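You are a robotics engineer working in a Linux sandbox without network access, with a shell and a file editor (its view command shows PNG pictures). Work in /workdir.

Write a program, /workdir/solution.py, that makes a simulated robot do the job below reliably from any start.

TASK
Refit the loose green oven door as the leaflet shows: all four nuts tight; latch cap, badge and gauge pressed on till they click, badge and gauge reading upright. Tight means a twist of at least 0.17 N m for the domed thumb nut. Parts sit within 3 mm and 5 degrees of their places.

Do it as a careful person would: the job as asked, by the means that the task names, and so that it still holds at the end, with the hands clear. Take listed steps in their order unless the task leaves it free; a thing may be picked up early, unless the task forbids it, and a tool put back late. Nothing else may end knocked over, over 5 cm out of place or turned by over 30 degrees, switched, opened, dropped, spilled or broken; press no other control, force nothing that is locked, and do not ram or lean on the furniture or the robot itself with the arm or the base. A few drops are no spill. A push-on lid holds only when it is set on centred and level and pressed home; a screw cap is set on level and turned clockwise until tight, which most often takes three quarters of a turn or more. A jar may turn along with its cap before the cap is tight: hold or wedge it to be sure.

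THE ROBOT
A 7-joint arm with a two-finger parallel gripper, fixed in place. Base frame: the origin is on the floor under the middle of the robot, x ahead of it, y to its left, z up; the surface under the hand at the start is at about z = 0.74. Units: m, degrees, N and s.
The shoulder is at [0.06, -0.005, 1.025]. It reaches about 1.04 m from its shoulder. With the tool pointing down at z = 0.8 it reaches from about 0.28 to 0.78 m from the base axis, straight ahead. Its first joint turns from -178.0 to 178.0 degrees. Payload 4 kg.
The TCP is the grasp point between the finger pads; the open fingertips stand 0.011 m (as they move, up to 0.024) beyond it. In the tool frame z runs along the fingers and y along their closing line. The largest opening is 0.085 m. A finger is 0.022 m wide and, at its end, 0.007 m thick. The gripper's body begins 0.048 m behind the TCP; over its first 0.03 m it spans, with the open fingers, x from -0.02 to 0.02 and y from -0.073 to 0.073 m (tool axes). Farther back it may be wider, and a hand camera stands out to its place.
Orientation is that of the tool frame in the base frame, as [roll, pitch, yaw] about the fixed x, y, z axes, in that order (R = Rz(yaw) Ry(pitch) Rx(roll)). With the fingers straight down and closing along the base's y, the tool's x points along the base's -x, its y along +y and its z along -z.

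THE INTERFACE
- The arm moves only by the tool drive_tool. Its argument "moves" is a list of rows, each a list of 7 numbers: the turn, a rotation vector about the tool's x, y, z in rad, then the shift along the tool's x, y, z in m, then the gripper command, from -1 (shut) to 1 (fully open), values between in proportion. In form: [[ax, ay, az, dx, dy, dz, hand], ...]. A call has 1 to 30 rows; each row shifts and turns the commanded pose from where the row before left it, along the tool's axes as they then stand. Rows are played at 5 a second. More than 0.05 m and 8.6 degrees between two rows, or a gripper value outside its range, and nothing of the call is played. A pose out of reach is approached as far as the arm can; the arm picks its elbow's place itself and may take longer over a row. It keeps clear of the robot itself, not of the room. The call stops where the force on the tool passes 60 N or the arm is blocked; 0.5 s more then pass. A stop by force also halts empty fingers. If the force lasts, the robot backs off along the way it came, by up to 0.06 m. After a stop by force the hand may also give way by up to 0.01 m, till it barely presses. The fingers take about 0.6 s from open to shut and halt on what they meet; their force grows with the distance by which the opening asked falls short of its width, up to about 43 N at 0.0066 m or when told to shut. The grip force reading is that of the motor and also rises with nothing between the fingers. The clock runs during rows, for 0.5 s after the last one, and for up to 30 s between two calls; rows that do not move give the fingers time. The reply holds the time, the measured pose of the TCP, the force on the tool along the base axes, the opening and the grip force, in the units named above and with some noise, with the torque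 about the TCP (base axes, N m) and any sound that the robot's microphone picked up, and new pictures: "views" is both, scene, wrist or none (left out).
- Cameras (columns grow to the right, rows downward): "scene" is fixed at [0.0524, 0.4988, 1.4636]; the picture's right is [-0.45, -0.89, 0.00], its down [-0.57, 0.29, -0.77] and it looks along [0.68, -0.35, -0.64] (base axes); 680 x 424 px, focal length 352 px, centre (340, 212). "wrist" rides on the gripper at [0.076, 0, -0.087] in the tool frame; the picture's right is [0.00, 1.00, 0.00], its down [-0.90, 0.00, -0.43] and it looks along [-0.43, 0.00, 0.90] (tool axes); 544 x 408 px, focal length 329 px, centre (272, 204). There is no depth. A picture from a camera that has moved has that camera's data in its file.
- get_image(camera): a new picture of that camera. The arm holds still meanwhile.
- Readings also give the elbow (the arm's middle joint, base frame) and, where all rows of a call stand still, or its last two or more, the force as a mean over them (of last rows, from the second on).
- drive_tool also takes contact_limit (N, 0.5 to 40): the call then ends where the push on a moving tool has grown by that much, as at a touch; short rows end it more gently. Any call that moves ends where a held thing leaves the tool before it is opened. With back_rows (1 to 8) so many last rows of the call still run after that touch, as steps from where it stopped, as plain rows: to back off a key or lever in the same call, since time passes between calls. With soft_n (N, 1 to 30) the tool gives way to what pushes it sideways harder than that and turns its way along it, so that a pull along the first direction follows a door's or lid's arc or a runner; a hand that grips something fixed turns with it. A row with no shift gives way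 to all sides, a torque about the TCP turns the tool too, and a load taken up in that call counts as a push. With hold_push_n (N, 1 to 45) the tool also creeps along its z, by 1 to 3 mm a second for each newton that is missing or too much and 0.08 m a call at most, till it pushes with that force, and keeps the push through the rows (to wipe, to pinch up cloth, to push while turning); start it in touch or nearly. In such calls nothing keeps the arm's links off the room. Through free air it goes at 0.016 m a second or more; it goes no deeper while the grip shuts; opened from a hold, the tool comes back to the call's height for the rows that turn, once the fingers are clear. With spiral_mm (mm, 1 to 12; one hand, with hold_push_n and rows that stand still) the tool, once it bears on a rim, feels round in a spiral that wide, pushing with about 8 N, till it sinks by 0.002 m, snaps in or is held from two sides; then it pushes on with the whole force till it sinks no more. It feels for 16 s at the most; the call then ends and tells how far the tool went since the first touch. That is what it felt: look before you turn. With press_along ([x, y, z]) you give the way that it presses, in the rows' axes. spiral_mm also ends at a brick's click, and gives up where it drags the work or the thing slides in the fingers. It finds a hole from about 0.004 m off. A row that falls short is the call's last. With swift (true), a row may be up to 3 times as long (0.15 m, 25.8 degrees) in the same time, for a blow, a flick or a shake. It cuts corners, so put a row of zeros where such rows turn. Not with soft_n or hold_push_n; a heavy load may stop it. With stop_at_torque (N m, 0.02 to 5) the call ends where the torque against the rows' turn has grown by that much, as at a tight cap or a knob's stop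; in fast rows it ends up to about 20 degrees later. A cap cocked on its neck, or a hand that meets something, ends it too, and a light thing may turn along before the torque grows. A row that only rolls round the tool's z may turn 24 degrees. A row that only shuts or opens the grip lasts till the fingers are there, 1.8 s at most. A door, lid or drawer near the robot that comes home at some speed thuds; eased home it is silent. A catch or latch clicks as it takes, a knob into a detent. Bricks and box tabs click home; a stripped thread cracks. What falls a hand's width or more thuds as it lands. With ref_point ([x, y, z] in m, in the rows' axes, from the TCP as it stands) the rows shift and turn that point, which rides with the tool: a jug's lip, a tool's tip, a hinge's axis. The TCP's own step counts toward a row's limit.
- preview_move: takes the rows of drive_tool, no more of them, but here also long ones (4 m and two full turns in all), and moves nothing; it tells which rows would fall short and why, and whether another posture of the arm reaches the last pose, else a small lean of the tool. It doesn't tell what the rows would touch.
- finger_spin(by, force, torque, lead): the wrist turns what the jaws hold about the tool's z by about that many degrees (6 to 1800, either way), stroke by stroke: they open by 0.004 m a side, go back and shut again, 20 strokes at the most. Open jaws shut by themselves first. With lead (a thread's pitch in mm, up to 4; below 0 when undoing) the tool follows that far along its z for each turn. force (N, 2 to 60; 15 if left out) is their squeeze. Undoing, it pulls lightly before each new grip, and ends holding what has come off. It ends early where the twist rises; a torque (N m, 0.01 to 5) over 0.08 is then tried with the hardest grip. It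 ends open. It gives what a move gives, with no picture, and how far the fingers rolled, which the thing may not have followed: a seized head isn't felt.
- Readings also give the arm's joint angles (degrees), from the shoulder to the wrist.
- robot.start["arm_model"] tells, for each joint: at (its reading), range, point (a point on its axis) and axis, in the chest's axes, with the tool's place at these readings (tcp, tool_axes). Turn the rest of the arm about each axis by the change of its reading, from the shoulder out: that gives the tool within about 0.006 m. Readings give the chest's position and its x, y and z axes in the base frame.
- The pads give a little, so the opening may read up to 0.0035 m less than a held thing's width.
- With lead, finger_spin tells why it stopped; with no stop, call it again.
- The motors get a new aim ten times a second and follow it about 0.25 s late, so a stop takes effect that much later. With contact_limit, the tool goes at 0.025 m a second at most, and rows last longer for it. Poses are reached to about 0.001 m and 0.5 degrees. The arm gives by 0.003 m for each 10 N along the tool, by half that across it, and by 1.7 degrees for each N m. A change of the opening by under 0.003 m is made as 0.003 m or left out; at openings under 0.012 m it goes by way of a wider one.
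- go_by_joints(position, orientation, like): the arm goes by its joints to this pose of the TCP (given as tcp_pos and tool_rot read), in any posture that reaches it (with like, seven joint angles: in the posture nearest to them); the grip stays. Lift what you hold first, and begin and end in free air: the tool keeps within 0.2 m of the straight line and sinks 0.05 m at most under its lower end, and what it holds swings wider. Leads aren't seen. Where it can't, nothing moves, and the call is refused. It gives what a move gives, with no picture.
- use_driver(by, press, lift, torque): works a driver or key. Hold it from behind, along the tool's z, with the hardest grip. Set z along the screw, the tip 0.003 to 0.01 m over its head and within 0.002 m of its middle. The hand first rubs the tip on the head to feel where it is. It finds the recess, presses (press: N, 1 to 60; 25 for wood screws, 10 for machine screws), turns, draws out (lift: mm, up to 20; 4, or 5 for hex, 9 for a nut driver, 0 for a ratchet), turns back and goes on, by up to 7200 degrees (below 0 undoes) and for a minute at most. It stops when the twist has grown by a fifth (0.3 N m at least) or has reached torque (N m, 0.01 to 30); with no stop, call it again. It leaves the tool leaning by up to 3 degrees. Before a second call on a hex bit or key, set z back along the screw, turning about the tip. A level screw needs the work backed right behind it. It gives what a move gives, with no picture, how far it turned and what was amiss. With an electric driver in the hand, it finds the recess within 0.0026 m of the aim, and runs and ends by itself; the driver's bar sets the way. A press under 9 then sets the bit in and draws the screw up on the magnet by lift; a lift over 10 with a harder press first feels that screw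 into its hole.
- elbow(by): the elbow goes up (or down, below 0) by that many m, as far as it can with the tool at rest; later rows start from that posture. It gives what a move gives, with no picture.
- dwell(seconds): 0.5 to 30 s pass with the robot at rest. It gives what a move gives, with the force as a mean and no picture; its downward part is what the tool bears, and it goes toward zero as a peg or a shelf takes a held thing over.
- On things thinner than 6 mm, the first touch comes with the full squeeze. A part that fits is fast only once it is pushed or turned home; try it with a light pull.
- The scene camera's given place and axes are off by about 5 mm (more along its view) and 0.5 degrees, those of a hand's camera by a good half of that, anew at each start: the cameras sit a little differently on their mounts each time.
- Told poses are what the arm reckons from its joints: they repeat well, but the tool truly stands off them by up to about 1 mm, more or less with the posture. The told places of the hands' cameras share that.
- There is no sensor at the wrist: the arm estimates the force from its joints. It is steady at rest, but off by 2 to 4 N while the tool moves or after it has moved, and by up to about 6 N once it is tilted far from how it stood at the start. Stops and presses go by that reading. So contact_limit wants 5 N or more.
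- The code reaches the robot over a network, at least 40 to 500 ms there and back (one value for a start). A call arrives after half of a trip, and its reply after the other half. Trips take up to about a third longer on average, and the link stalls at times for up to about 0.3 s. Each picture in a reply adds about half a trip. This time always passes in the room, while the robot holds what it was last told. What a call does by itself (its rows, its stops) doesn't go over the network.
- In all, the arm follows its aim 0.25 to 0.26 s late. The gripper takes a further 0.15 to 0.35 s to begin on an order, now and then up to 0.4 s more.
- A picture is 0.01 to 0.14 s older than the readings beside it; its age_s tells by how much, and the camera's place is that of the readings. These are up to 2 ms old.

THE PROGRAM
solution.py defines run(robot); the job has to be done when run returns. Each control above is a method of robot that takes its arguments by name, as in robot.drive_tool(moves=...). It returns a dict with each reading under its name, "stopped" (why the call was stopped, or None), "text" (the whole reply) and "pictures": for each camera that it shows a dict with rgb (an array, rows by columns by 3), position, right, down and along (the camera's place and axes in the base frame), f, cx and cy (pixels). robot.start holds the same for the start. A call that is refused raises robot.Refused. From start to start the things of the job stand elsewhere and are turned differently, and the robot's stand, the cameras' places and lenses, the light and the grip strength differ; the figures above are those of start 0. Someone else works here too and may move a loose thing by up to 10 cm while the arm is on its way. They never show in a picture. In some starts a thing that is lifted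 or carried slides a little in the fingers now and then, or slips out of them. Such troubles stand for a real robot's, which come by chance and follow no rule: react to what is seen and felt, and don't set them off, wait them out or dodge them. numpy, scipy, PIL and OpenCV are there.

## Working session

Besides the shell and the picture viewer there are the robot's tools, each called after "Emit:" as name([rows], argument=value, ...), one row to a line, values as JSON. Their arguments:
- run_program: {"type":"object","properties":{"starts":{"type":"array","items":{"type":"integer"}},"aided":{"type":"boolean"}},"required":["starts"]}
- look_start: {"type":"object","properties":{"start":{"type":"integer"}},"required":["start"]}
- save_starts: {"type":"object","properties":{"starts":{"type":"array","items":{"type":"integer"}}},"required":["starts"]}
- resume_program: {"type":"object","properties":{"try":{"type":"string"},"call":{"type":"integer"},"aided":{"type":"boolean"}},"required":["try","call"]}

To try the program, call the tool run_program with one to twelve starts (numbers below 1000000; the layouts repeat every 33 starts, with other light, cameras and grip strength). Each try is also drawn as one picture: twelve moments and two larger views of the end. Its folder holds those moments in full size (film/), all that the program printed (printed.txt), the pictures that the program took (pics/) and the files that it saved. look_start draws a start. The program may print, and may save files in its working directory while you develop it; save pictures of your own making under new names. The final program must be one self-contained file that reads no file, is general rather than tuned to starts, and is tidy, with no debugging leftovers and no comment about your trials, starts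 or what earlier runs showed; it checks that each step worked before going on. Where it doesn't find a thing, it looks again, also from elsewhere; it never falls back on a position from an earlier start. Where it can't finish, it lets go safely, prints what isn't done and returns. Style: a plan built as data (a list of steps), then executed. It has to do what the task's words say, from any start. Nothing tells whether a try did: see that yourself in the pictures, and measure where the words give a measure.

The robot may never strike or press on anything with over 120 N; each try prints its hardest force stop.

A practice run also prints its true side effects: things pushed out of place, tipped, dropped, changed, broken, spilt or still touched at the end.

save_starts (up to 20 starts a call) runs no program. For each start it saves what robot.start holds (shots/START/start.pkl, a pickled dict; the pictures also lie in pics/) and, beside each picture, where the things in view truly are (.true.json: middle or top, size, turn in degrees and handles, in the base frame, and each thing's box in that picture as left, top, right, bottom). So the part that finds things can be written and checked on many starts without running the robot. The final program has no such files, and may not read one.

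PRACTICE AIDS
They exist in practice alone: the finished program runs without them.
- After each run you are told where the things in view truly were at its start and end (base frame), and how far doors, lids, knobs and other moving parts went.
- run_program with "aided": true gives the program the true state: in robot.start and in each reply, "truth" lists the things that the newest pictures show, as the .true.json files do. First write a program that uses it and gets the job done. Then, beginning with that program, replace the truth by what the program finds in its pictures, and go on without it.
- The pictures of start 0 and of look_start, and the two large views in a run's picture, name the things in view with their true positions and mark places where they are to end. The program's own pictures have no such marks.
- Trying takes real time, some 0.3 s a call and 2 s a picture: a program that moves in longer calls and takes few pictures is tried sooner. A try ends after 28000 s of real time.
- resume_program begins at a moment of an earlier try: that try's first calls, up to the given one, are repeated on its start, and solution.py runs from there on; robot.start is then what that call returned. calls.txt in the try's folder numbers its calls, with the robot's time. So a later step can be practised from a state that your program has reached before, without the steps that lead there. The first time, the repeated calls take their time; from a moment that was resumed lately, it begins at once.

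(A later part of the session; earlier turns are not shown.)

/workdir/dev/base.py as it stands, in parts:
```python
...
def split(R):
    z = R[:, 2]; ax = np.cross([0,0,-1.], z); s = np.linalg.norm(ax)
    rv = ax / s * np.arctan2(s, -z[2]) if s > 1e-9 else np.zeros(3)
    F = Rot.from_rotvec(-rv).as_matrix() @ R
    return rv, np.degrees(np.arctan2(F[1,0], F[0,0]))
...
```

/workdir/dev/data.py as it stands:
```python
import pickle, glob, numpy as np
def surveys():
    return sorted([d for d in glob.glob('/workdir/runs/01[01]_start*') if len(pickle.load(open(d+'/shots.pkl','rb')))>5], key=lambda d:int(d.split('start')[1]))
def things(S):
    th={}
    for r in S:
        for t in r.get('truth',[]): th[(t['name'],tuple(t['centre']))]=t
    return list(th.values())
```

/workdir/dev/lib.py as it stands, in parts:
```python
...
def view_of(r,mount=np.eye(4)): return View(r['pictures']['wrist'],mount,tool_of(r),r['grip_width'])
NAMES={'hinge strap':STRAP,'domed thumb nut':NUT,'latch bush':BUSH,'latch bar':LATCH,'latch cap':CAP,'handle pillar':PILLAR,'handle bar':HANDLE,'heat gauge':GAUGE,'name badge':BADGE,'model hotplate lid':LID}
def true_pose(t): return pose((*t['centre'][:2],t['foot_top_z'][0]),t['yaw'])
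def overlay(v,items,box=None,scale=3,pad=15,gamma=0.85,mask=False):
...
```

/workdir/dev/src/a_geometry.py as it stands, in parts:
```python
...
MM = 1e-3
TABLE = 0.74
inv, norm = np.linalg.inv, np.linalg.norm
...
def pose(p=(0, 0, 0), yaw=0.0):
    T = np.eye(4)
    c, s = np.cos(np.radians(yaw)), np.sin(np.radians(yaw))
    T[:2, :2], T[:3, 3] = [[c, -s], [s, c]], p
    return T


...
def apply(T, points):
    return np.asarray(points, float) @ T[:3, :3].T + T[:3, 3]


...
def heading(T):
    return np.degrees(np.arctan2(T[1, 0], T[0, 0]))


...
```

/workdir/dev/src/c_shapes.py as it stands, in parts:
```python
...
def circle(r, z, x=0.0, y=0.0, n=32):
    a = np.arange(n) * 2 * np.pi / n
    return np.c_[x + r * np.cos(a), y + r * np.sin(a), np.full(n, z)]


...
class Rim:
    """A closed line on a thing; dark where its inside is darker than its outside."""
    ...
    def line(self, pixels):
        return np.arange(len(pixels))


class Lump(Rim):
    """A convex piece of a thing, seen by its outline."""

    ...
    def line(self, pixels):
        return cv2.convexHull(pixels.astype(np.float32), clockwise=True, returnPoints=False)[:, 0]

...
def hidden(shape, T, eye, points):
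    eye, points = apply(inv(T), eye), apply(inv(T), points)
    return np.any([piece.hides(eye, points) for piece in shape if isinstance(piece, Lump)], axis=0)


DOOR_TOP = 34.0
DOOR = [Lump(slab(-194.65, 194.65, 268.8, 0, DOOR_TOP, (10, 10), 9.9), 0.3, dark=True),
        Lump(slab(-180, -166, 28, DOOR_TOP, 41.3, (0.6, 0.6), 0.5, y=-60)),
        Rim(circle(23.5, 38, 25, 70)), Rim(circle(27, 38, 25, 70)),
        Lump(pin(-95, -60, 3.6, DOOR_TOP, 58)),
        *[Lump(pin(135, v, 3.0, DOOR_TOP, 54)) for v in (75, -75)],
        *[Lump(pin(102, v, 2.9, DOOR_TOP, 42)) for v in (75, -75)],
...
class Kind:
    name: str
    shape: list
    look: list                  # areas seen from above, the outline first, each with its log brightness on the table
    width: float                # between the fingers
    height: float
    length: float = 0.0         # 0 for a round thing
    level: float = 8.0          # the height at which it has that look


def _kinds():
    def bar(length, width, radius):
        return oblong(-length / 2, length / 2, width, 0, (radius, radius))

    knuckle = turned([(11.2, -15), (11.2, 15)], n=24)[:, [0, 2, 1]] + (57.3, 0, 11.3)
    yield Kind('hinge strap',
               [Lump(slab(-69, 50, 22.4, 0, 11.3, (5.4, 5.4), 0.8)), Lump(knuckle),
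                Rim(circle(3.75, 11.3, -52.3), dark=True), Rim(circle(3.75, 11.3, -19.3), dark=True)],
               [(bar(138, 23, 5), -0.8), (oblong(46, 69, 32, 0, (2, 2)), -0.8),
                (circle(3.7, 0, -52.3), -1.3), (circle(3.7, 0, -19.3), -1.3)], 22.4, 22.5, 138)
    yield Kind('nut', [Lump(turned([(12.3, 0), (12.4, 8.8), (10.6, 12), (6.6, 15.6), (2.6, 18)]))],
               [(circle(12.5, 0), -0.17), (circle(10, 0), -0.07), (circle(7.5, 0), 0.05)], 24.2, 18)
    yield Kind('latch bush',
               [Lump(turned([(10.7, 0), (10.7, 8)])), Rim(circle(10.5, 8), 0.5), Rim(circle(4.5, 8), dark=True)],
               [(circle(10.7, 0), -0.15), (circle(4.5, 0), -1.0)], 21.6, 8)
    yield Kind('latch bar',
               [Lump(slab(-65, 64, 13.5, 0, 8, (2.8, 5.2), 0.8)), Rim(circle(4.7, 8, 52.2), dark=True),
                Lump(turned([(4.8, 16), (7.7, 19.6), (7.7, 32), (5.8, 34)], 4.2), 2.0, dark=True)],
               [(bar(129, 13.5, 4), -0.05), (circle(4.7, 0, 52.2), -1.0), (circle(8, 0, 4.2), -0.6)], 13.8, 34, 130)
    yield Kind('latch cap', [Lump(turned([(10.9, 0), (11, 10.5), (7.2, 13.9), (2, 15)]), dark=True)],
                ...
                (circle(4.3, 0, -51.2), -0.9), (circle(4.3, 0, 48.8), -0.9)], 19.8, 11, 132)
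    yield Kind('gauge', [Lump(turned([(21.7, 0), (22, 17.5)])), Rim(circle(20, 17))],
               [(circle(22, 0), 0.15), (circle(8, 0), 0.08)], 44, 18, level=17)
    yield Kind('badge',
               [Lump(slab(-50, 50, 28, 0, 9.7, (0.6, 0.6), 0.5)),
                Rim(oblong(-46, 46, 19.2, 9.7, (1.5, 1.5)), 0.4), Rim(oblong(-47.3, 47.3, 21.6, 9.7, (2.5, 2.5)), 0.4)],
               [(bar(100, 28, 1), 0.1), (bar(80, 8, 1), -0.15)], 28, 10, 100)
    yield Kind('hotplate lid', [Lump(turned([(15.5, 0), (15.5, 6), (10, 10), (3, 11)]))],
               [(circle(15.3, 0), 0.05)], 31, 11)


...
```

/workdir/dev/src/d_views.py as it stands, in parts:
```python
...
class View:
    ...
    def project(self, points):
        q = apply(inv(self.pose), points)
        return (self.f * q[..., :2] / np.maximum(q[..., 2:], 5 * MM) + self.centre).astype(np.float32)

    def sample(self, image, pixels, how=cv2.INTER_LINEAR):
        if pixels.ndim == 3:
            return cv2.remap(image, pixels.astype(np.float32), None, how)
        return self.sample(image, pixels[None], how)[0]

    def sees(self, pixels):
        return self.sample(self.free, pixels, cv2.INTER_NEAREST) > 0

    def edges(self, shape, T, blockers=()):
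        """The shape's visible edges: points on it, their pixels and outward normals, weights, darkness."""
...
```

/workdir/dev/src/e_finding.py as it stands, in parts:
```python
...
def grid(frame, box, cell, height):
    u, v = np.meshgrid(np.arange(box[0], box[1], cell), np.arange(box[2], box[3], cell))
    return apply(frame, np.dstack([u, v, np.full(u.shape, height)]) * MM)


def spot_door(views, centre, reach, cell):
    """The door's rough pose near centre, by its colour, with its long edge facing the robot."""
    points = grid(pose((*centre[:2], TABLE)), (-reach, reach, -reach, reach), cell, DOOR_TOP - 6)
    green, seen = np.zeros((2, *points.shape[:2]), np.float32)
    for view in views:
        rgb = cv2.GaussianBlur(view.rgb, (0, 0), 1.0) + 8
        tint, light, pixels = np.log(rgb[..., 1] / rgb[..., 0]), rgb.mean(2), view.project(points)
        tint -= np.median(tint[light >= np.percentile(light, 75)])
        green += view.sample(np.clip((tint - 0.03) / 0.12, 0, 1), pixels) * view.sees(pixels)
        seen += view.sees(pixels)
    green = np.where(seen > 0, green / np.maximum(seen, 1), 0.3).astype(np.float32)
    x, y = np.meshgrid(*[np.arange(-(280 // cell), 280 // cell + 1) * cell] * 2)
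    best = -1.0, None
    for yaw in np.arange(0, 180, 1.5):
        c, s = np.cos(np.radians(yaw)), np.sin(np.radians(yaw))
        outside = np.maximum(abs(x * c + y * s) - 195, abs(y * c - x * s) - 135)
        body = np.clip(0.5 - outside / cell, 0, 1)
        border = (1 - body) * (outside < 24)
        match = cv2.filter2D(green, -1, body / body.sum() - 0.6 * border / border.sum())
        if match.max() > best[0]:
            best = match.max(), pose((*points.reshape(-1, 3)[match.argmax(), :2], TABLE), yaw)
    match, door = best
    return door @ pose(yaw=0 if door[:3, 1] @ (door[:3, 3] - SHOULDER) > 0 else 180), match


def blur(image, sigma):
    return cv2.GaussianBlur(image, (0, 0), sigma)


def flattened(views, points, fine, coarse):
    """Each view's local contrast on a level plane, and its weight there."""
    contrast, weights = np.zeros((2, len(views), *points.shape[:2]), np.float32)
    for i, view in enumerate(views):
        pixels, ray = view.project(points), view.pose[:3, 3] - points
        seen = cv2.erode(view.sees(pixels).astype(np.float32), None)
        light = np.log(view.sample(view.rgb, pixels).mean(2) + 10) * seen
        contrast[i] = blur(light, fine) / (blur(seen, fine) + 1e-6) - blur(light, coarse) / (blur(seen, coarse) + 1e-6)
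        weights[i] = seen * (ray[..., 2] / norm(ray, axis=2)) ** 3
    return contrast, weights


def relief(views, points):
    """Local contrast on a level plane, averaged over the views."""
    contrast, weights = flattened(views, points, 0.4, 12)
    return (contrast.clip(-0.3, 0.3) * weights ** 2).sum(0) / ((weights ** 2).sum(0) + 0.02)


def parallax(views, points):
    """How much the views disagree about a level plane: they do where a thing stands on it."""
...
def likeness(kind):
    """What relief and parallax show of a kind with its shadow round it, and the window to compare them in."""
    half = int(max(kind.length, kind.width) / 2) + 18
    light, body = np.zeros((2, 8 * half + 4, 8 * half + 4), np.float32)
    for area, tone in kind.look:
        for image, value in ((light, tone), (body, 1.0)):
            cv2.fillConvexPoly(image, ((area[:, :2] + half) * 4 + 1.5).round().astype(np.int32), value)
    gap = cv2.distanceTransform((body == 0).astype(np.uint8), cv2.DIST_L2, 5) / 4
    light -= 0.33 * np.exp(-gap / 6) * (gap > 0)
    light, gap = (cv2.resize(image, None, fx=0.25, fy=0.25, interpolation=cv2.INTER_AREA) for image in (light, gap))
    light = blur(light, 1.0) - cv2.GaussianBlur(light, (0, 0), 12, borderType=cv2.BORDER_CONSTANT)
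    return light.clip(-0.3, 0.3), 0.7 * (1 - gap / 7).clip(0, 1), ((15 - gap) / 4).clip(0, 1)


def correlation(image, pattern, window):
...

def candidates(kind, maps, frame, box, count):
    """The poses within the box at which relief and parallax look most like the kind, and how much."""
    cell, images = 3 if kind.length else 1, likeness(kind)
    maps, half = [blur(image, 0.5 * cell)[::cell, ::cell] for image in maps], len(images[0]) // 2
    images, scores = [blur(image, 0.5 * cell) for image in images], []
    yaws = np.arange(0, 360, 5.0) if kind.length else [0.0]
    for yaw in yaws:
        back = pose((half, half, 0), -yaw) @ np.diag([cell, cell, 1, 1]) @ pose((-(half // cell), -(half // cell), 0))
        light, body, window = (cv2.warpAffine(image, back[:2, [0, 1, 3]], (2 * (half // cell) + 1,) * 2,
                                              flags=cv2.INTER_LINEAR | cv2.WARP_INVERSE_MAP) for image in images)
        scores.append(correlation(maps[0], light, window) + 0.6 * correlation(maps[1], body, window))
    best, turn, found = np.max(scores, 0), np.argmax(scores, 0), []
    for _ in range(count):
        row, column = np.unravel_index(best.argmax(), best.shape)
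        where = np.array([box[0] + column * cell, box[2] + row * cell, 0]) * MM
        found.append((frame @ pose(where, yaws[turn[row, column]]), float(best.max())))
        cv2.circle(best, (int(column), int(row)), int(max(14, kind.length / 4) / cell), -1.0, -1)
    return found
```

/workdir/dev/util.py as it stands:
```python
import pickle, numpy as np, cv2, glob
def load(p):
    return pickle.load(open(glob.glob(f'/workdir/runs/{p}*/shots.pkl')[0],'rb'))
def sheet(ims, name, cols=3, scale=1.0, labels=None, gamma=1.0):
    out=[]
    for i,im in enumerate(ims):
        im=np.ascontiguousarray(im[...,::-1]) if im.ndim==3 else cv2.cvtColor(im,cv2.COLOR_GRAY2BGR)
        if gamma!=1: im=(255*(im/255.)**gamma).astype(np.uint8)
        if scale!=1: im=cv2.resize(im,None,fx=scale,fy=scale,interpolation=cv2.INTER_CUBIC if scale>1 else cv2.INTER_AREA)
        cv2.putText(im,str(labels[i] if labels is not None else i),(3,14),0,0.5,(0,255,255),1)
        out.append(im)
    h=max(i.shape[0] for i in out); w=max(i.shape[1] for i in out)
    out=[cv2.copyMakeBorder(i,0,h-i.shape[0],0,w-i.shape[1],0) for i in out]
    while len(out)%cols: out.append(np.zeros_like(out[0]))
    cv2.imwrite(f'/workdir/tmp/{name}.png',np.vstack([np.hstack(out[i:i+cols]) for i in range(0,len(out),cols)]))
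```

View /workdir/tmp/a.png

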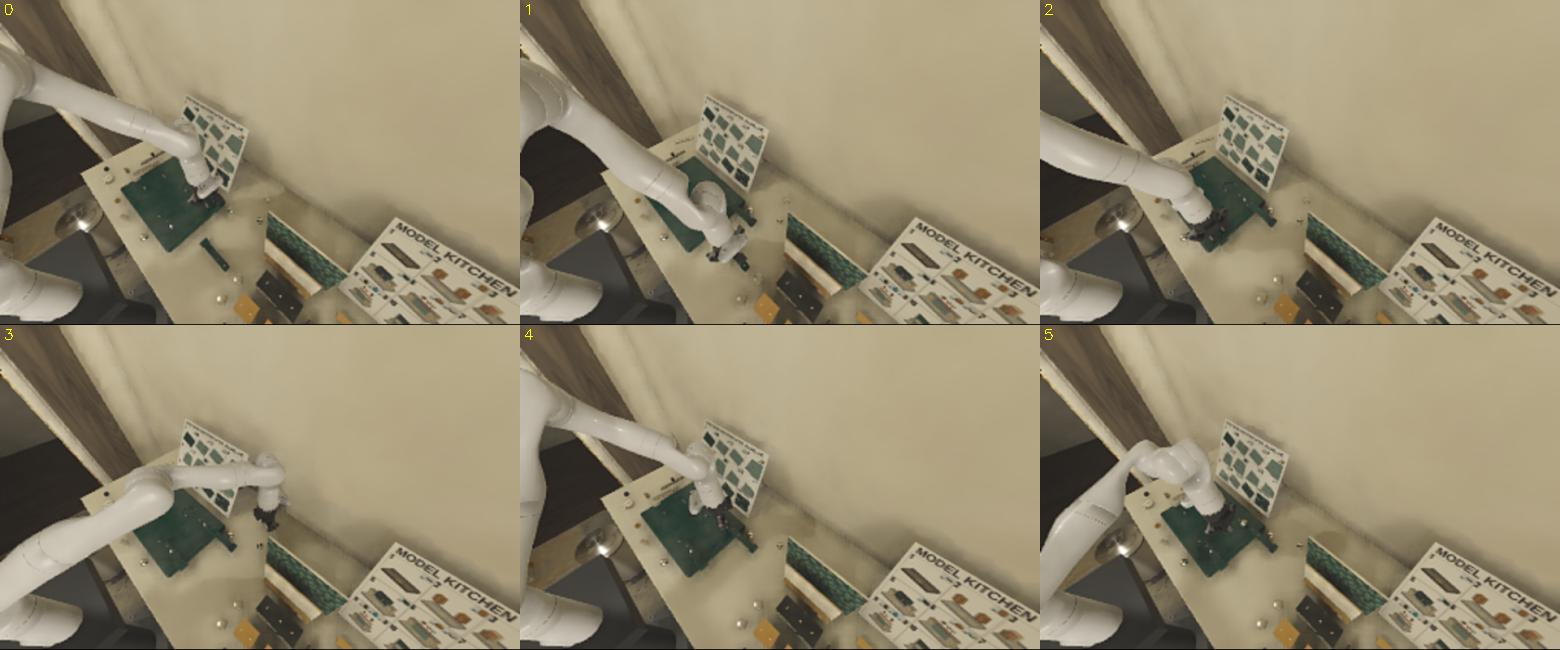

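```bash
cd /workdir/dev; python - <<'E'
s=open('src/e_finding.py').read()
old=s[s.index('def spot_door('):s.index('    x, y = np.meshgrid(*[np.arange(-(280')]
new='''def blur(image, sigma):
    return cv2.GaussianBlur(image, (0, 0), sigma)


def greenness(views, points):
    """How much greener than the light things round them the points of a level plane look (0 to 1)."""
    green, seen = np.zeros((2, *points.shape[:2]), np.float32)
    for view in views:
        rgb = blur(view.rgb, 1.0) + 8
        tint, light, pixels = np.log(rgb[..., 1] / rgb[..., 0]), rgb.mean(2), view.project(points)
        tint -= np.median(tint[light >= np.percentile(light, 75)])
        green += view.sample(np.clip((tint - 0.03) / 0.12, 0, 1), pixels) * view.sees(pixels)
        seen += view.sees(pixels)
    return np.where(seen > 0, green / np.maximum(seen, 1), 0.3).astype(np.float32)


def spot_door(views, centre, reach, cell):
    """The door's rough pose near centre, by its colour, with its long edge facing the robot."""
    points = grid(pose((*centre[:2], TABLE)), (-reach, reach, -reach, reach), cell, DOOR_TOP - 6)
    green = greenness(views, points)
'''
s=s.replace(old,new)
s=s.replace('''def blur(image, sigma):
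    return cv2.GaussianBlur(image, (0, 0), sigma)


def flattened''','''def spot_leaflet(views, door):
    """The pose of the leaflet that leans behind the door."""
    fits = [fit(LEAFLET, door @ pose((u * MM, 0.165, 0)), views, [(12, 6), (6, 3), (3, 1.2)], LYING / 4)
            for u in range(-100, 101, 20)]
    return max(fits, key=lambda found: found[1])[0]


def flattened''')
s=s.replace('''def candidates(kind, maps, frame, box, count):
    """The poses within the box at which relief and parallax look most like the kind, and how much."""''','''def candidates(kind, maps, frame, box, count):
    """The poses within the box at which the maps (relief and a cue) look most like the kind, and how much."""''')
s=s.replace("correlation(maps[0], light, window) + 0.6 * correlation(maps[1], body, window))","(1 - kind.cue) * correlation(maps[0], light, window)\n                      + kind.cue * correlation(maps[1], body, window))")
s+='''def ink(kind):
    """The print on the gauge or the badge, at four cells a mm."""
    image = np.zeros((161, 161) if kind is GAUGE else (65, 353), np.uint8)

    def cell(x, y):
        return round(4 * x) + image.shape[1] // 2, round(4 * y) + image.shape[0] // 2

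    def write(text, edges, bottom, top):
        for letter, left, right in zip(text, edges, edges[1:]):
            glyph = cv2.putText(np.zeros((90, 90), np.uint8), letter, (12, 70), cv2.FONT_HERSHEY_TRIPLEX, 2, 255, 6)
            x, y, w, h = cv2.boundingRect(glyph)
            (x0, y0), (x1, y1) = cell(left + 0.3, bottom), cell(right - 0.3, top)
            image[y0:y1, x0:x1] = cv2.resize(glyph[y:y + h, x:x + w][::-1], (x1 - x0, y1 - y0),
                                             interpolation=cv2.INTER_AREA)

    if kind is BADGE:
        write('CAPSTOWELL', (-40.3, -32.3, -23.7, -16.5, -10.2, -2.5, 5.8, 17, 24.8, 32.6, 40.3), -4, 4)
    else:
        write('OVEN', (-8, -3.8, -0.1, 3.3, 7.3), -13.3, -9.5)
        for i, angle in enumerate(np.radians(np.arange(202.5, -23, -22.5))):
            way = np.array([np.cos(angle), np.sin(angle)])
            cv2.line(image, cell(*way * (15 if i % 2 else 12.7)), cell(*way * 18), 200, 2, cv2.LINE_AA)
        cv2.line(image, cell(0, -2.2), cell(-17, -6.7), 255, 3, cv2.LINE_AA)
        cv2.circle(image, cell(0, -2.2), 9, 255, -1, cv2.LINE_AA)
        cv2.fillConvexPoly(image, np.array([cell(-3.2, 7.2), cell(3, 7.2), cell(0, 11.5)]), 220, cv2.LINE_AA)
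    return image.astype(np.float32) / 255


def read_print(kind, T, view):
    """Turns the gauge's or the badge's pose so that its print is upright; also tells how well that shows."""
    pattern = ink(kind)
    pattern = blur(pattern, 8) - blur(pattern, 2)
    (rows, columns), level = np.array(pattern.shape) // 2, 17 if kind is GAUGE else 9.7
    y, x = np.mgrid[-rows:rows + 1, -columns:columns + 1]
    face = np.hypot(x, y) < 75 if kind is GAUGE else abs(y) < 26
    box = np.array([-columns - 6, columns + 6.5, -rows - 6, rows + 6.5]) / 4
    light = np.log(view.rgb[..., 1] + 10)

    def match(yaw):
        pixels = view.project(grid(T @ pose(yaw=yaw), box, 0.25, level))
        flat = view.sample(light, pixels)
        flat = (flat - blur(flat, 8)) * view.sees(pixels)
        shared, square = (cv2.matchTemplate(a, b.astype(np.float32), cv2.TM_CCORR)
                          for a, b in ((flat, pattern * face), (flat ** 2, face)))
        return float((shared / np.sqrt((square.clip(0) + 1e-3) * (pattern[face] ** 2).sum())).max())

    yaw = max(range(0, 360, 4 if kind is GAUGE else 180), key=match)
    if kind is GAUGE:
        yaw = max(yaw + np.arange(-3, 3.1, 0.5), key=match)
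    return T @ pose(yaw=yaw), match(yaw)


@dataclass(eq=False)
class Part:
    kind: Kind
    pose: np.ndarray
    score: float = 0.0

    def spine(self):
        half = max(self.kind.length - self.kind.width, 0) / 2 * MM
        return apply(self.pose, np.linspace((-half, 0, 0), (half, 0, 0), 15))[:, :2]

    def overlaps(self, other):
        gaps = norm(self.spine()[:, None] - other.spine(), axis=2)
        return gaps.min() < (self.kind.width + other.kind.width) * 0.4 * MM


def find_parts(kinds, views, frame, box, door):
    """Everything in the box that looks like one of the kinds, the likeliest first."""
    reliefs = {level: relief(views, grid(frame, box, 1.0, level)) for level in {kind.level for kind in kinds}}
    raised_up, found = parallax(views, grid(frame, box, 1.0, 0)), []
    for kind in set(kinds):
        cue = greenness(views, grid(frame, box, 1.0, 8)) if kind is STRAP else raised_up
        for T, likely in candidates(kind, (reliefs[kind.level], cue), frame, box, 6 if kind.length else 14):
            on_door = (abs(apply(inv(door), T[:3, 3])[:2]) < np.array(DOOR_HALF) * MM).all()
            if on_door == (frame[2, 3] > door[2, 3] + 10 * MM):
                near = [view for view in views if view.sees(view.project(T[None, :3, 3]))[0]]
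                fitted, match = max((fit(kind.shape, T @ pose(yaw=yaw), near, ROUGH, blockers=[(DOOR[:1], door)])
                                     for yaw in ((0, 180) if kind.length else (0,))), key=lambda one: one[1])
                found.append(Part(kind, T if kind is NUT else fitted, likely + match))
    return sorted(found, key=lambda part: -part.score)


def assign(found, wanted, taken):
    """One part for each wanted kind, as far as there are any, none overlapping another."""
    chosen, wanted = [], list(wanted)
    for part in found:
        if part.kind in wanted and not any(part.overlaps(other) for other in chosen + taken):
            chosen.append(part)
            wanted.remove(part.kind)
    return chosen


'''
s=s.replace("for kind in set(kinds):","for kind in dict.fromkeys(kinds):")
open('src/e_finding.py','w').write(s)
s=open('src/c_shapes.py').read()
s=s.replace("    level: float = 8.0          # the height at which it has that look\n","    level: float = 8.0          # the height at which it has that look\n    cue: float = 0.1            # how far to go by colour (the straps) or parallax (the rest) instead\n")
s=s.replace("22.4, 22.5, 138)","22.4, 22.5, 138, cue=0.5)").replace("0.05)], 24.2, 18)","0.05)], 24.2, 18, cue=0.6)").replace("0.05)], 31, 11)","0.05)], 31, 11, cue=0.5)")
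s=s.replace("DOOR_TOP = 34.0\n","LEAFLET = [Rim(np.array([(-210, 0, 0), (210, 0, 0), (210, 193, 265), (-210, 193, 265)]))]\nDOOR_HALF, DOOR_TOP = (194.65, 134.4), 34.0\n")
open('src/c_shapes.py','w').write(s)
E
cat > t_asg.py <<'E'
from lib import *
from multiprocessing import Pool
cv2.setNumThreads(1)
cal=pickle.load(open('cal.pkl','rb'))
BOX=(-480,480,-235,350)
WANT=[STRAP]*2+[NUT]*4+[BUSH,LATCH,CAP,HANDLE,GAUGE,BADGE]+[PILLAR,LID]*2
def work(d):
    S=pickle.load(open(d+'/shots.pkl','rb')); door,mount,poses=cal[d]
    V=[view_of(r,mount) for r in S[1:]]
    TH=[(NAMES[t['name']],true_pose(t)) for t in things(S) if t['name'] in NAMES]
    t0=time.time(); L=spot_leaflet(V,door); t1=time.time()
    lt=[true_pose(t)@pose((0,-.0965,0)) for t in things(S) if t['name']=='leaflet'][0]; e=inv(lt)@L
    F=find_parts(WANT,V,door,BOX,door); C=assign(F,WANT,[]); line='%s leaf %s %.1fs %.1fs'%(d[-7:],np.round([*e[:2,3]*1000,heading(e)]),t1-t0,time.time()-t1)
    for p in C:
        k,T=min(TH,key=lambda x:norm(x[1][:2,3]-p.pose[:2,3]))
        if k is not p.kind or norm(T[:2,3]-p.pose[:2,3])>0.008: line+=' WRONG %s %.2f at %s'%(p.kind.name,p.score,np.round(apply(inv(door),p.pose[:3,3])[:2]*1000))
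        elif k in(GAUGE,BADGE):
            v=min([v for v in V if v.sees(v.project(T[None,:3,3]))[0]],key=lambda v:norm(v.pose[:3,3]-T[:3,3]))
            U,m=read_print(k,p.pose,v); line+=' %s %.0f %.2f'%(k.name[0],heading(inv(T)@U),m)
    rest=assign(F,WANT,C)
    return line+' low %s:%.2f next %s:%.2f'%(C[-1].kind.name,C[-1].score,rest[0].kind.name,rest[0].score)+' nutnext %.2f'%max([0]+[p.score for p in rest if p.kind is NUT])
with Pool(2) as p: print('\n'.join(p.map(work,surveys())))
E
time python t_asg.py
```

```text
multiprocessing.pool.RemoteTraceback: 
"""
Traceback (most recent call last):
  File "/workdir/dev/t_asg.py", line 11, in work
    t0=time.time(); L=spot_leaflet(V,door); t1=time.time()
                      ~~~~~~~~~~~~^^^^^^^^
  File "/workdir/dev/src/e_finding.py", line 44, in spot_leaflet
    fits = [fit(LEAFLET, door @ pose((u * MM, 0.165, 0)), views, [(12, 6), (6, 3), (3, 1.2)], LYING / 4)
            ~~~^^^^^^^^^^^^^^^^^^^^^^^^^^^^^^^^^^^^^^^^^^^^^^^^^^^^^^^^^^^^^^^^^^^^^^^^^^^^^^^^^^^^^^^^^
  File "/workdir/dev/src/d_views.py", line 122, in fit
    points, pixels, normals, weights, dark = view.edges(shape, T, blockers)
                                             ~~~~~~~~~~^^^^^^^^^^^^^^^^^^^^
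  File "/workdir/dev/src/d_views.py", line 68, in edges
    return found[:, :3], self.project(apply(T, found[:, :3])), found[:, 3:5], found[:, 5], found[:, 6] > 0
                                      ~~~~~^^^^^^^^^^^^^^^^^
  File "/workdir/dev/src/a_geometry.py", line 32, in apply
    return np.asarray(points, float) @ T[:3, :3].T + T[:3, 3]
           ~~~~~~~~~~~~~~~~~~~~~~~~~~^~~~~~~~~~~~~
ValueError: matmul: Input operand 1 has a mismatch in its core dimension 0, with gufunc signature (n?,k),(k,m?)->(n?,m?) (size 3 is different from 7)
"""

The above exception was the direct cause of the following exception:

Traceback (most recent call last):
  File "/workdir/dev/t_asg.py", line 22, in <module>
    with Pool(2) as p: print('\n'.join(p.map(work,surveys())))
                                       ~~~~~^^^^^^^^^^^^^^^^
ValueError: matmul: Input operand 1 has a mismatch in its core dimension 0, with gufunc signature (n?,k),(k,m?)->(n?,m?) (size 3 is different from 7)

real	0m1.807s
user	0m1.132s
sys	0m0.467s
```

```bash
cd /workdir/dev; python - <<'E'
s=open('src/c_shapes.py').read()
s=s.replace("""    return np.any([piece.hides(eye, points) for piece in shape if isinstance(piece, Lump)], axis=0)""","""    return np.any([piece.hides(eye, points) for piece in shape], axis=0)""")
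s=s.replace("""        return np.arange(len(pixels))
""","""        return np.arange(len(pixels))

    def hides(self, eye, points):
        return np.zeros(len(points), bool)
""")
s=s.replace("LEAFLET = [Rim(np.array([(-210, 0, 0), (210, 0, 0), (210, 193, 265), (-210, 193, 265)]))]","LEAFLET = [Rim(np.array([(-210, 0, 0), (210, 0, 0)]), 0.3),\n           *[Rim(np.array([(u, 0, 0), (u, 145, 199)])) for u in (-210, 210)]]")
open('src/c_shapes.py','w').write(s)
E
time python t_asg.py
```

```text
_start0 leaf [-1.  7.  1.] 0.6s 16.9s b 1 0.72 g 0 0.45 WRONG nut 0.73 at [-467.  229.] low nut:0.73 next handle bar:0.89 nutnext 0.65
_start1 leaf [-15.   3.   0.] 0.8s 17.4s b 0 0.77 g 0 0.85 low nut:0.96 next handle bar:0.73 nutnext 0.69
_start4 leaf [-5.  3. -0.] 0.6s 17.2s b 0 0.81 g -0 0.85 low nut:0.92 next handle bar:0.84 nutnext 0.58
_start6 leaf [-16.   2.  -0.] 0.6s 17.9s b -0 0.77 g -0 0.85 WRONG hotplate lid 0.69 at [ 388. -161.] WRONG nut 0.62 at [ 190. -224.] low nut:0.62 next latch cap:0.98 nutnext 0.00
_start7 leaf [14.  3.  0.] 1.0s 19.5s b 0 0.78 g -0 0.88 low nut:0.90 next handle bar:0.84 nutnext 0.62
_start9 leaf [-4.  2. -1.] 0.6s 16.5s b -0 0.80 g -0 0.87 low nut:0.96 next handle bar:0.76 nutnext 0.67
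start10 leaf [-9. -8.  7.] 0.7s 28.1s g -0 0.83 b -0 0.76 WRONG nut 0.66 at [-470.  255.] WRONG nut 0.65 at [468. 264.] low nut:0.65 next handle bar:0.87 nutnext 0.00
start13 leaf [15.  1. -1.] 0.7s 19.3s b -1 0.78 g 0 0.86 low nut:0.95 next handle bar:0.89 nutnext 0.00
start15 leaf [ 5. -1. -5.] 0.8s 27.3s b 0 0.52 g 0 0.88 low nut:0.96 next handle bar:0.79 nutnext 0.00
start17 leaf [17.  5.  0.] 1.0s 18.2s b 0 0.76 g 0 0.47 low nut:0.94 next handle bar:0.81 nutnext 0.00
start18 leaf [17.  5. -4.] 0.6s 16.9s b 0 0.77 g 0 0.85 low nut:0.93 next handle bar:0.89 nutnext 0.60
start22 leaf [  0. -23.  -0.] 0.6s 16.7s b 0 0.46 g 1 0.81 low nut:0.94 next handle bar:0.88 nutnext 0.62
start25 leaf [-15.   3.  -0.] 0.8s 16.5s b 0 0.80 g -1 0.86 low nut:1.01 next handle bar:0.91 nutnext 0.66
start32 leaf [15.  1. -4.] 0.6s 19.7s b -0 0.72 g -0 0.79 low nut:0.81 next handle bar:0.92 nutnext 0.64
start34 leaf [-16.   2.   0.] 0.7s 21.1s b 0 0.74 g -0 0.81 low nut:0.92 next handle bar:0.98 nutnext 0.63
start38 leaf [ 2.  4. -3.] 1.1s 18.6s b -0 0.77 g 0 0.83 low nut:0.93 next handle bar:0.82 nutnext 0.63
real	2m49.513s
user	4m21.117s
sys	0m3.351s
```

```bash
cd /workdir/dev; cat > t_dbg.py <<'E'
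from lib import *
cal=pickle.load(open('cal.pkl','rb')); BOX=(-480,480,-235,350); ims=[]
for d in [d for d in surveys() if d.split('start')[1] in ('0','6','10','32')]:
    S=pickle.load(open(d+'/shots.pkl','rb')); door,mount,poses=cal[d]
    V=[view_of(r,mount) for r in S[1:]]
    TH=[(NAMES[t['name']],true_pose(t)) for t in things(S) if t['name'] in NAMES]
    R=relief(V,grid(door,BOX,1.0,8)); D=parallax(V,grid(door,BOX,1.0,0))
    l,b,w=likeness(NUT); a=correlation(R,l,w); c=correlation(D,b,w)
    for k,T in TH:
        if k in (NUT,LID):
            q=(apply(inv(door),T[:3,3])[:2]*1000-(BOX[0],BOX[2])).round().astype(int); sl=np.s_[q[1]-4:q[1]+5,q[0]-4:q[0]+5]
            print(d[-7:],k.name,q+(BOX[0],BOX[2]),a[sl].max().round(2),c[sl].max().round(2))
    C=candidates(NUT,(R,D),door,BOX,30); im=cv2.cvtColor((D*255).astype(np.uint8),cv2.COLOR_GRAY2RGB)
    for i,(T,s) in enumerate(C):
        q=(apply(inv(door),T[:3,3])[:2]*1000-(BOX[0],BOX[2])).round().astype(int); cv2.circle(im,tuple(map(int,q)),16,(255,0,0),1); cv2.putText(im,'%d'%(s*100),(int(q[0])+14,int(q[1])),0,0.5,(255,255,0),1)
    ims.append(im)
sheet(ims,'a',2,0.8)
E
python t_dbg.py
```

```text
_start0 nut [ 253 -101] 0.65 0.83
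_start0 nut [395  49] 0.74 0.79
_start0 nut [  98 -170] 0.53 0.62
_start0 nut [ 297 -177] -0.14 0.65
_start0 hotplate lid [430 -95] 0.31 0.47
_start0 hotplate lid [430 -25] 0.27 0.3
_start6 nut [ 390 -163] 0.42 0.59
_start6 nut [266 120] 0.81 0.83
_start6 nut [ 321 -127] 0.66 0.68
_start6 nut [311 -59] 0.75 0.66
_start6 hotplate lid [430 -96] 0.23 0.55
_start6 hotplate lid [431 -26] 0.31 0.43
start10 nut [ 241 -169] 0.62 0.44
start10 nut [224  31] 0.75 0.62
start10 nut [  49 -195] 0.5 0.6
start10 nut [ 331 -101] 0.61 0.78
start10 hotplate lid [430 -25] 0.3 0.38
start10 hotplate lid [430 -95] 0.25 0.45
start32 nut [ 128 -181] 0.66 0.65
start32 nut [325 -48] 0.71 0.77
start32 nut [ 222 -176] 0.63 0.59
start32 nut [316  64] 0.77 0.83
start32 hotplate lid [430 -24] 0.29 0.39
start32 hotplate lid [431 -94] 0.26 0.54
```

View /workdir/tmp/a.png

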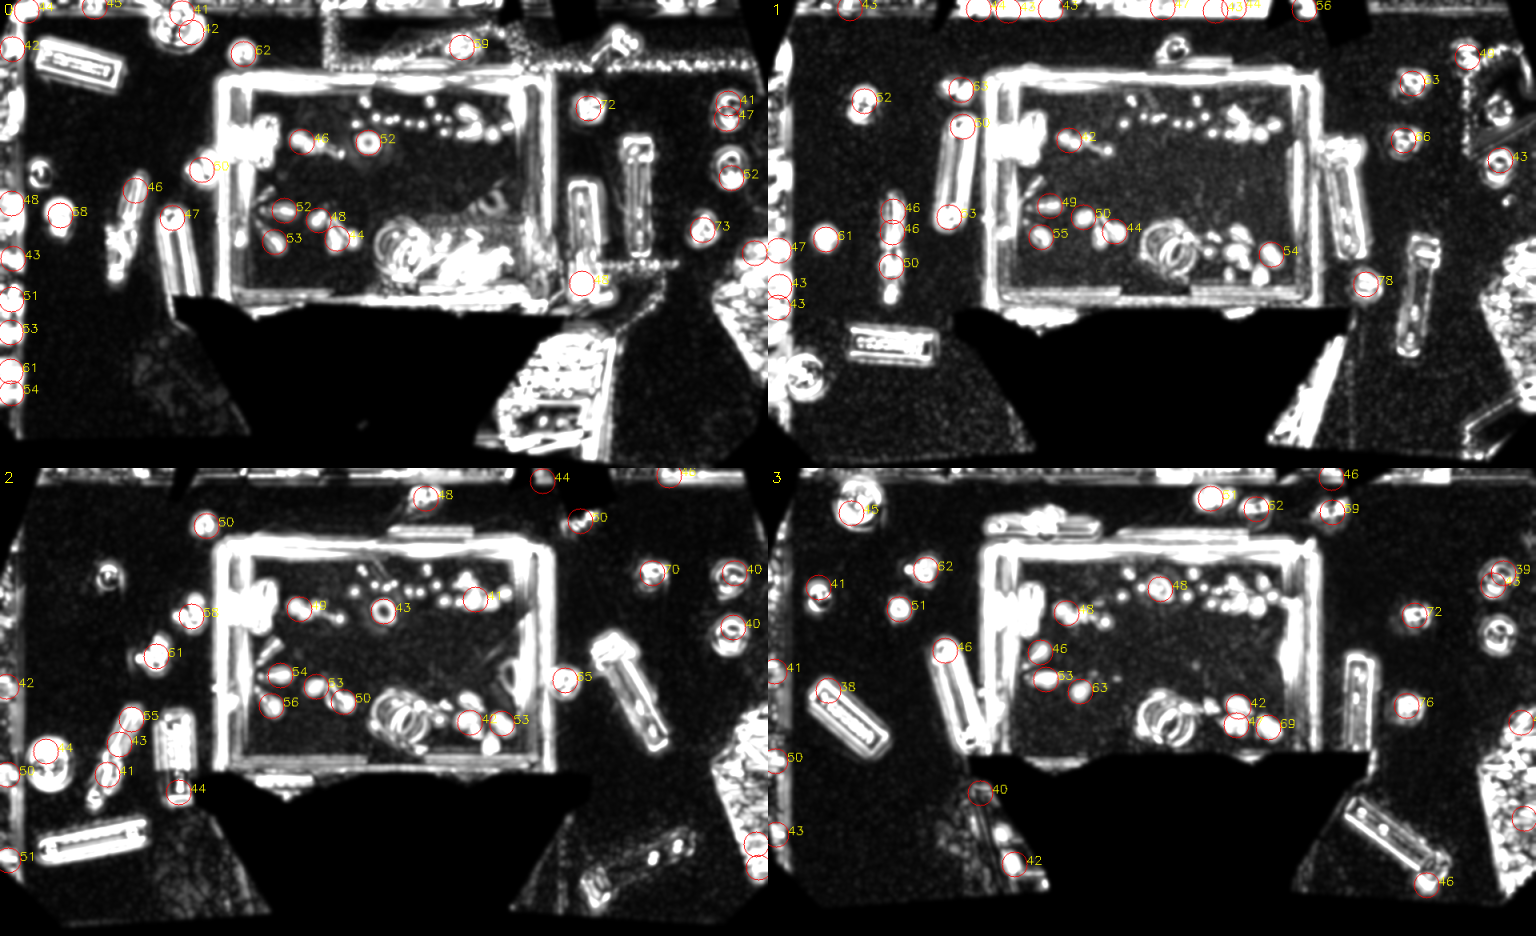

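```bash
cd /workdir/dev; python - <<'E'
s=open('src/e_finding.py').read()
s=s.replace("borderType=cv2.BORDER_CONSTANT)\n                            for part, kernel","borderType=cv2.BORDER_REPLICATE)\n                            for part, kernel")
s=s.replace('def candidates(kind, maps, frame, box, count):','def candidates(kind, maps, allowed, frame, box):')
s=s.replace("""        scores.append((1 - kind.cue) * correlation(maps[0], light, window)
                      + kind.cue * correlation(maps[1], body, window))
    best, turn, found = np.max(scores, 0), np.argmax(scores, 0), []
    for _ in range(count):""","""        scores.append((1 - kind.cue) * correlation(maps[0], light, window).clip(0.25, 1)
                      + kind.cue * correlation(maps[1], body, window))
    best, turn, found = np.where(allowed[::cell, ::cell], np.max(scores, 0), -1.0), np.argmax(scores, 0), []
    while len(found) < (5 if kind.length else 10) and best.max() > 0.2:""")
i=s.index('@dataclass(eq=False)\nclass Part')
s=s[:i]+'''@dataclass(eq=False)
class Part:
    kind: Kind
    pose: np.ndarray
    score: float = 0.0

    def spine(self):
        half = max(self.kind.length - self.kind.width, 0) / 2 * MM
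        return apply(self.pose, np.linspace((-half, 0, 0), (half, 0, 0), 15))

    def overlaps(self, other):
        gaps = norm((self.spine()[:, None] - other.spine())[..., :2], axis=2)
        return gaps.min() < (self.kind.width + other.kind.width) * 0.4 * MM


def find_parts(wanted, views, frame, box, door, known=(), doubted=()):
    """The likeliest place in the box for each wanted kind, clear of the known parts; the faint kinds come last."""
    reliefs = {level: relief(views, grid(frame, box, 1.0, level)) for level in {kind.level for kind in wanted}}
    floor, chosen, wanted = grid(frame, box, 1.0, 0), [], list(wanted)
    standing = parallax(views, floor)
    on_door = (abs(apply(inv(door), floor)[..., :2]) < np.array(DOOR_HALF) * MM).all(2)
    allowed = (on_door == (frame[2, 3] > door[2, 3] + 10 * MM)).astype(np.uint8)
    for faint in (False, True):
        found = []
        for part in [*known, *chosen]:
            ends = (apply(inv(frame), part.spine()[[0, -1]])[:, :2] / MM - box[::2]).round().astype(int).tolist()
            cv2.line(allowed, *ends, 0, int(part.kind.width) + 16)
        for kind in [kind for kind in KINDS if kind in wanted and (kind in (NUT, LID)) == faint]:
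            cue = greenness(views, grid(frame, box, 1.0, 8)) if kind is STRAP else standing
            for T, likely in candidates(kind, (reliefs[kind.level], cue), allowed, frame, box):
                near = [view for view in views if view.sees(view.project(T[None, :3, 3]))[0]]
                fitted, match = max((fit(kind.shape, T @ pose(yaw=yaw), near, ROUGH, blockers=[(DOOR[:1], door)])
                                     for yaw in ((0, 180) if kind.length else (0,))), key=lambda one: one[1])
                part = Part(kind, T if kind is NUT else fitted, likely + match)
                part.score -= 0.2 * sum(part.kind is other.kind and part.overlaps(other) for other in doubted)
                if kind is not LID or part.score > 0.85:
                    found.append(part)
        for part in sorted(found, key=lambda part: -part.score):
            if part.kind in wanted and not any(part.overlaps(other) for other in [*known, *chosen]):
                chosen.append(part)
                wanted.remove(part.kind)
    return chosen


'''
open('src/e_finding.py','w').write(s)
s=open('t_asg.py').read()
s=s.replace("F=find_parts(WANT,V,door,BOX,door); C=assign(F,WANT,[]);","C=find_parts(WANT,V,door,BOX,door);")
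s=s[:s.index("        elif k in(GAUGE")]+'''    return line+' %d '%len(C)+' '.join('%s:%.2f'%(k.name.split()[-1][:3],min([p.score for p in C if p.kind is k]+[9])) for k in KINDS)
with Pool(2) as p: print('\\n'.join(p.map(work,surveys())))
'''
open('t_asg.py','w').write(s)
E
python t_asg.py; df -h /workdir | tail -1; ls /workdir/runs/010_start0 /workdir/runs/010_start0/pics | head -20; du -sh /workdir/runs
python - <<'E'
from lib import *
cal=pickle.load(open('cal.pkl','rb')); d=surveys()[2]
S=pickle.load(open(d+'/shots.pkl','rb')); door,mount,poses=cal[d]
V=[view_of(r,mount) for r in S[1:]]
L=spot_leaflet(V,door)
lines=[Rim(np.array([(-450,v,0),(-250,v,0)])) for v in (350,375,400)]+[Rim(np.array([(450,v,0),(250,v,0)])) for v in (350,375,400)]
sheet([overlay(V[i],[(LEAFLET,L),(lines,door)],(0,0,544,408),1) for i in (1,10)],'a',2,1.3)
E
```

```text
_start0 leaf [-1.  7.  1.] 0.7s 17.5s WRONG nut 0.74 at [ 298. -185.] 16 str:1.17 nut:0.74 bus:1.17 bar:1.11 cap:1.38 pil:1.22 bar:1.24 gau:0.95 bad:1.28 lid:0.87
_start1 leaf [-15.   3.   0.] 0.6s 19.5s 16 str:1.46 nut:0.96 bus:1.38 bar:1.19 cap:1.47 pil:1.15 bar:1.31 gau:0.98 bad:1.30 lid:1.10
_start4 leaf [-5.  3. -0.] 0.6s 18.4s 16 str:1.42 nut:0.92 bus:1.35 bar:1.16 cap:1.45 pil:1.07 bar:1.32 gau:1.19 bad:1.23 lid:1.03
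_start6 leaf [-16.   2.  -0.] 0.7s 16.3s 15 str:1.29 nut:0.80 bus:1.26 bar:1.16 cap:1.35 pil:1.06 bar:1.23 gau:1.02 bad:1.21 lid:1.09
_start7 leaf [14.  3.  0.] 0.7s 15.2s 16 str:1.45 nut:0.90 bus:1.40 bar:1.09 cap:1.38 pil:0.99 bar:1.41 gau:1.16 bad:1.36 lid:1.06
_start9 leaf [-4.  2. -1.] 0.6s 18.3s 16 str:1.47 nut:0.96 bus:1.42 bar:1.17 cap:1.34 pil:1.04 bar:1.27 gau:1.21 bad:1.32 lid:1.04
start10 leaf [-9. -8.  7.] 0.6s 15.7s 16 str:1.33 nut:0.64 bus:1.39 bar:1.30 cap:1.40 pil:1.13 bar:1.41 gau:1.20 bad:1.19 lid:1.03
start13 leaf [15.  1. -1.] 0.9s 15.4s 16 str:1.45 nut:0.95 bus:1.39 bar:1.20 cap:1.46 pil:1.33 bar:1.28 gau:1.24 bad:1.30 lid:1.01
start15 leaf [ 5. -1. -5.] 0.8s 16.3s 16 str:1.45 nut:0.96 bus:1.31 bar:1.29 cap:1.33 pil:1.00 bar:1.39 gau:1.29 bad:1.34 lid:1.12
start17 leaf [17.  5.  0.] 0.7s 16.8s 16 str:1.43 nut:0.94 bus:1.34 bar:1.18 cap:1.37 pil:1.03 bar:1.26 gau:1.21 bad:1.32 lid:0.99
start18 leaf [17.  5. -4.] 0.8s 16.8s 16 str:1.38 nut:0.93 bus:1.37 bar:1.25 cap:1.33 pil:0.94 bar:1.32 gau:1.18 bad:1.33 lid:1.07
start22 leaf [  0. -23.  -0.] 0.9s 19.6s 16 str:1.38 nut:0.94 bus:1.25 bar:1.21 cap:1.28 pil:1.25 bar:1.22 gau:1.15 bad:1.30 lid:1.03
start25 leaf [-15.   3.  -0.] 0.8s 16.9s 16 str:1.45 nut:1.01 bus:1.36 bar:1.19 cap:1.38 pil:1.11 bar:1.19 gau:1.15 bad:1.27 lid:1.06
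start32 leaf [15.  1. -4.] 0.6s 15.6s 16 str:1.40 nut:0.81 bus:1.36 bar:1.11 cap:1.41 pil:0.95 bar:1.15 gau:1.16 bad:1.30 lid:1.04
start34 leaf [-16.   2.   0.] 0.7s 17.0s 16 str:1.38 nut:0.92 bus:1.34 bar:1.14 cap:1.36 pil:1.05 bar:1.32 gau:1.03 bad:1.30 lid:1.04
start38 leaf [ 2.  4. -3.] 0.9s 16.3s 16 str:1.44 nut:0.93 bus:1.36 bar:1.22 cap:1.39 pil:1.11 bar:1.30 gau:1.13 bad:1.27 lid:0.99
/dev/vda        252G  2.1G   80G   3% /
/workdir/runs/010_start0:
calls.txt
film
film.png
pics
printed.txt
shots.pkl
solution.py

/workdir/runs/010_start0/pics:
000_scene.json
000_scene.png
000_wrist.json
000_wrist.png
003_wrist.json
003_wrist.png
004_wrist.json
004_wrist.png
005_wrist.json
005_wrist.png
533M	/workdir/runs
```

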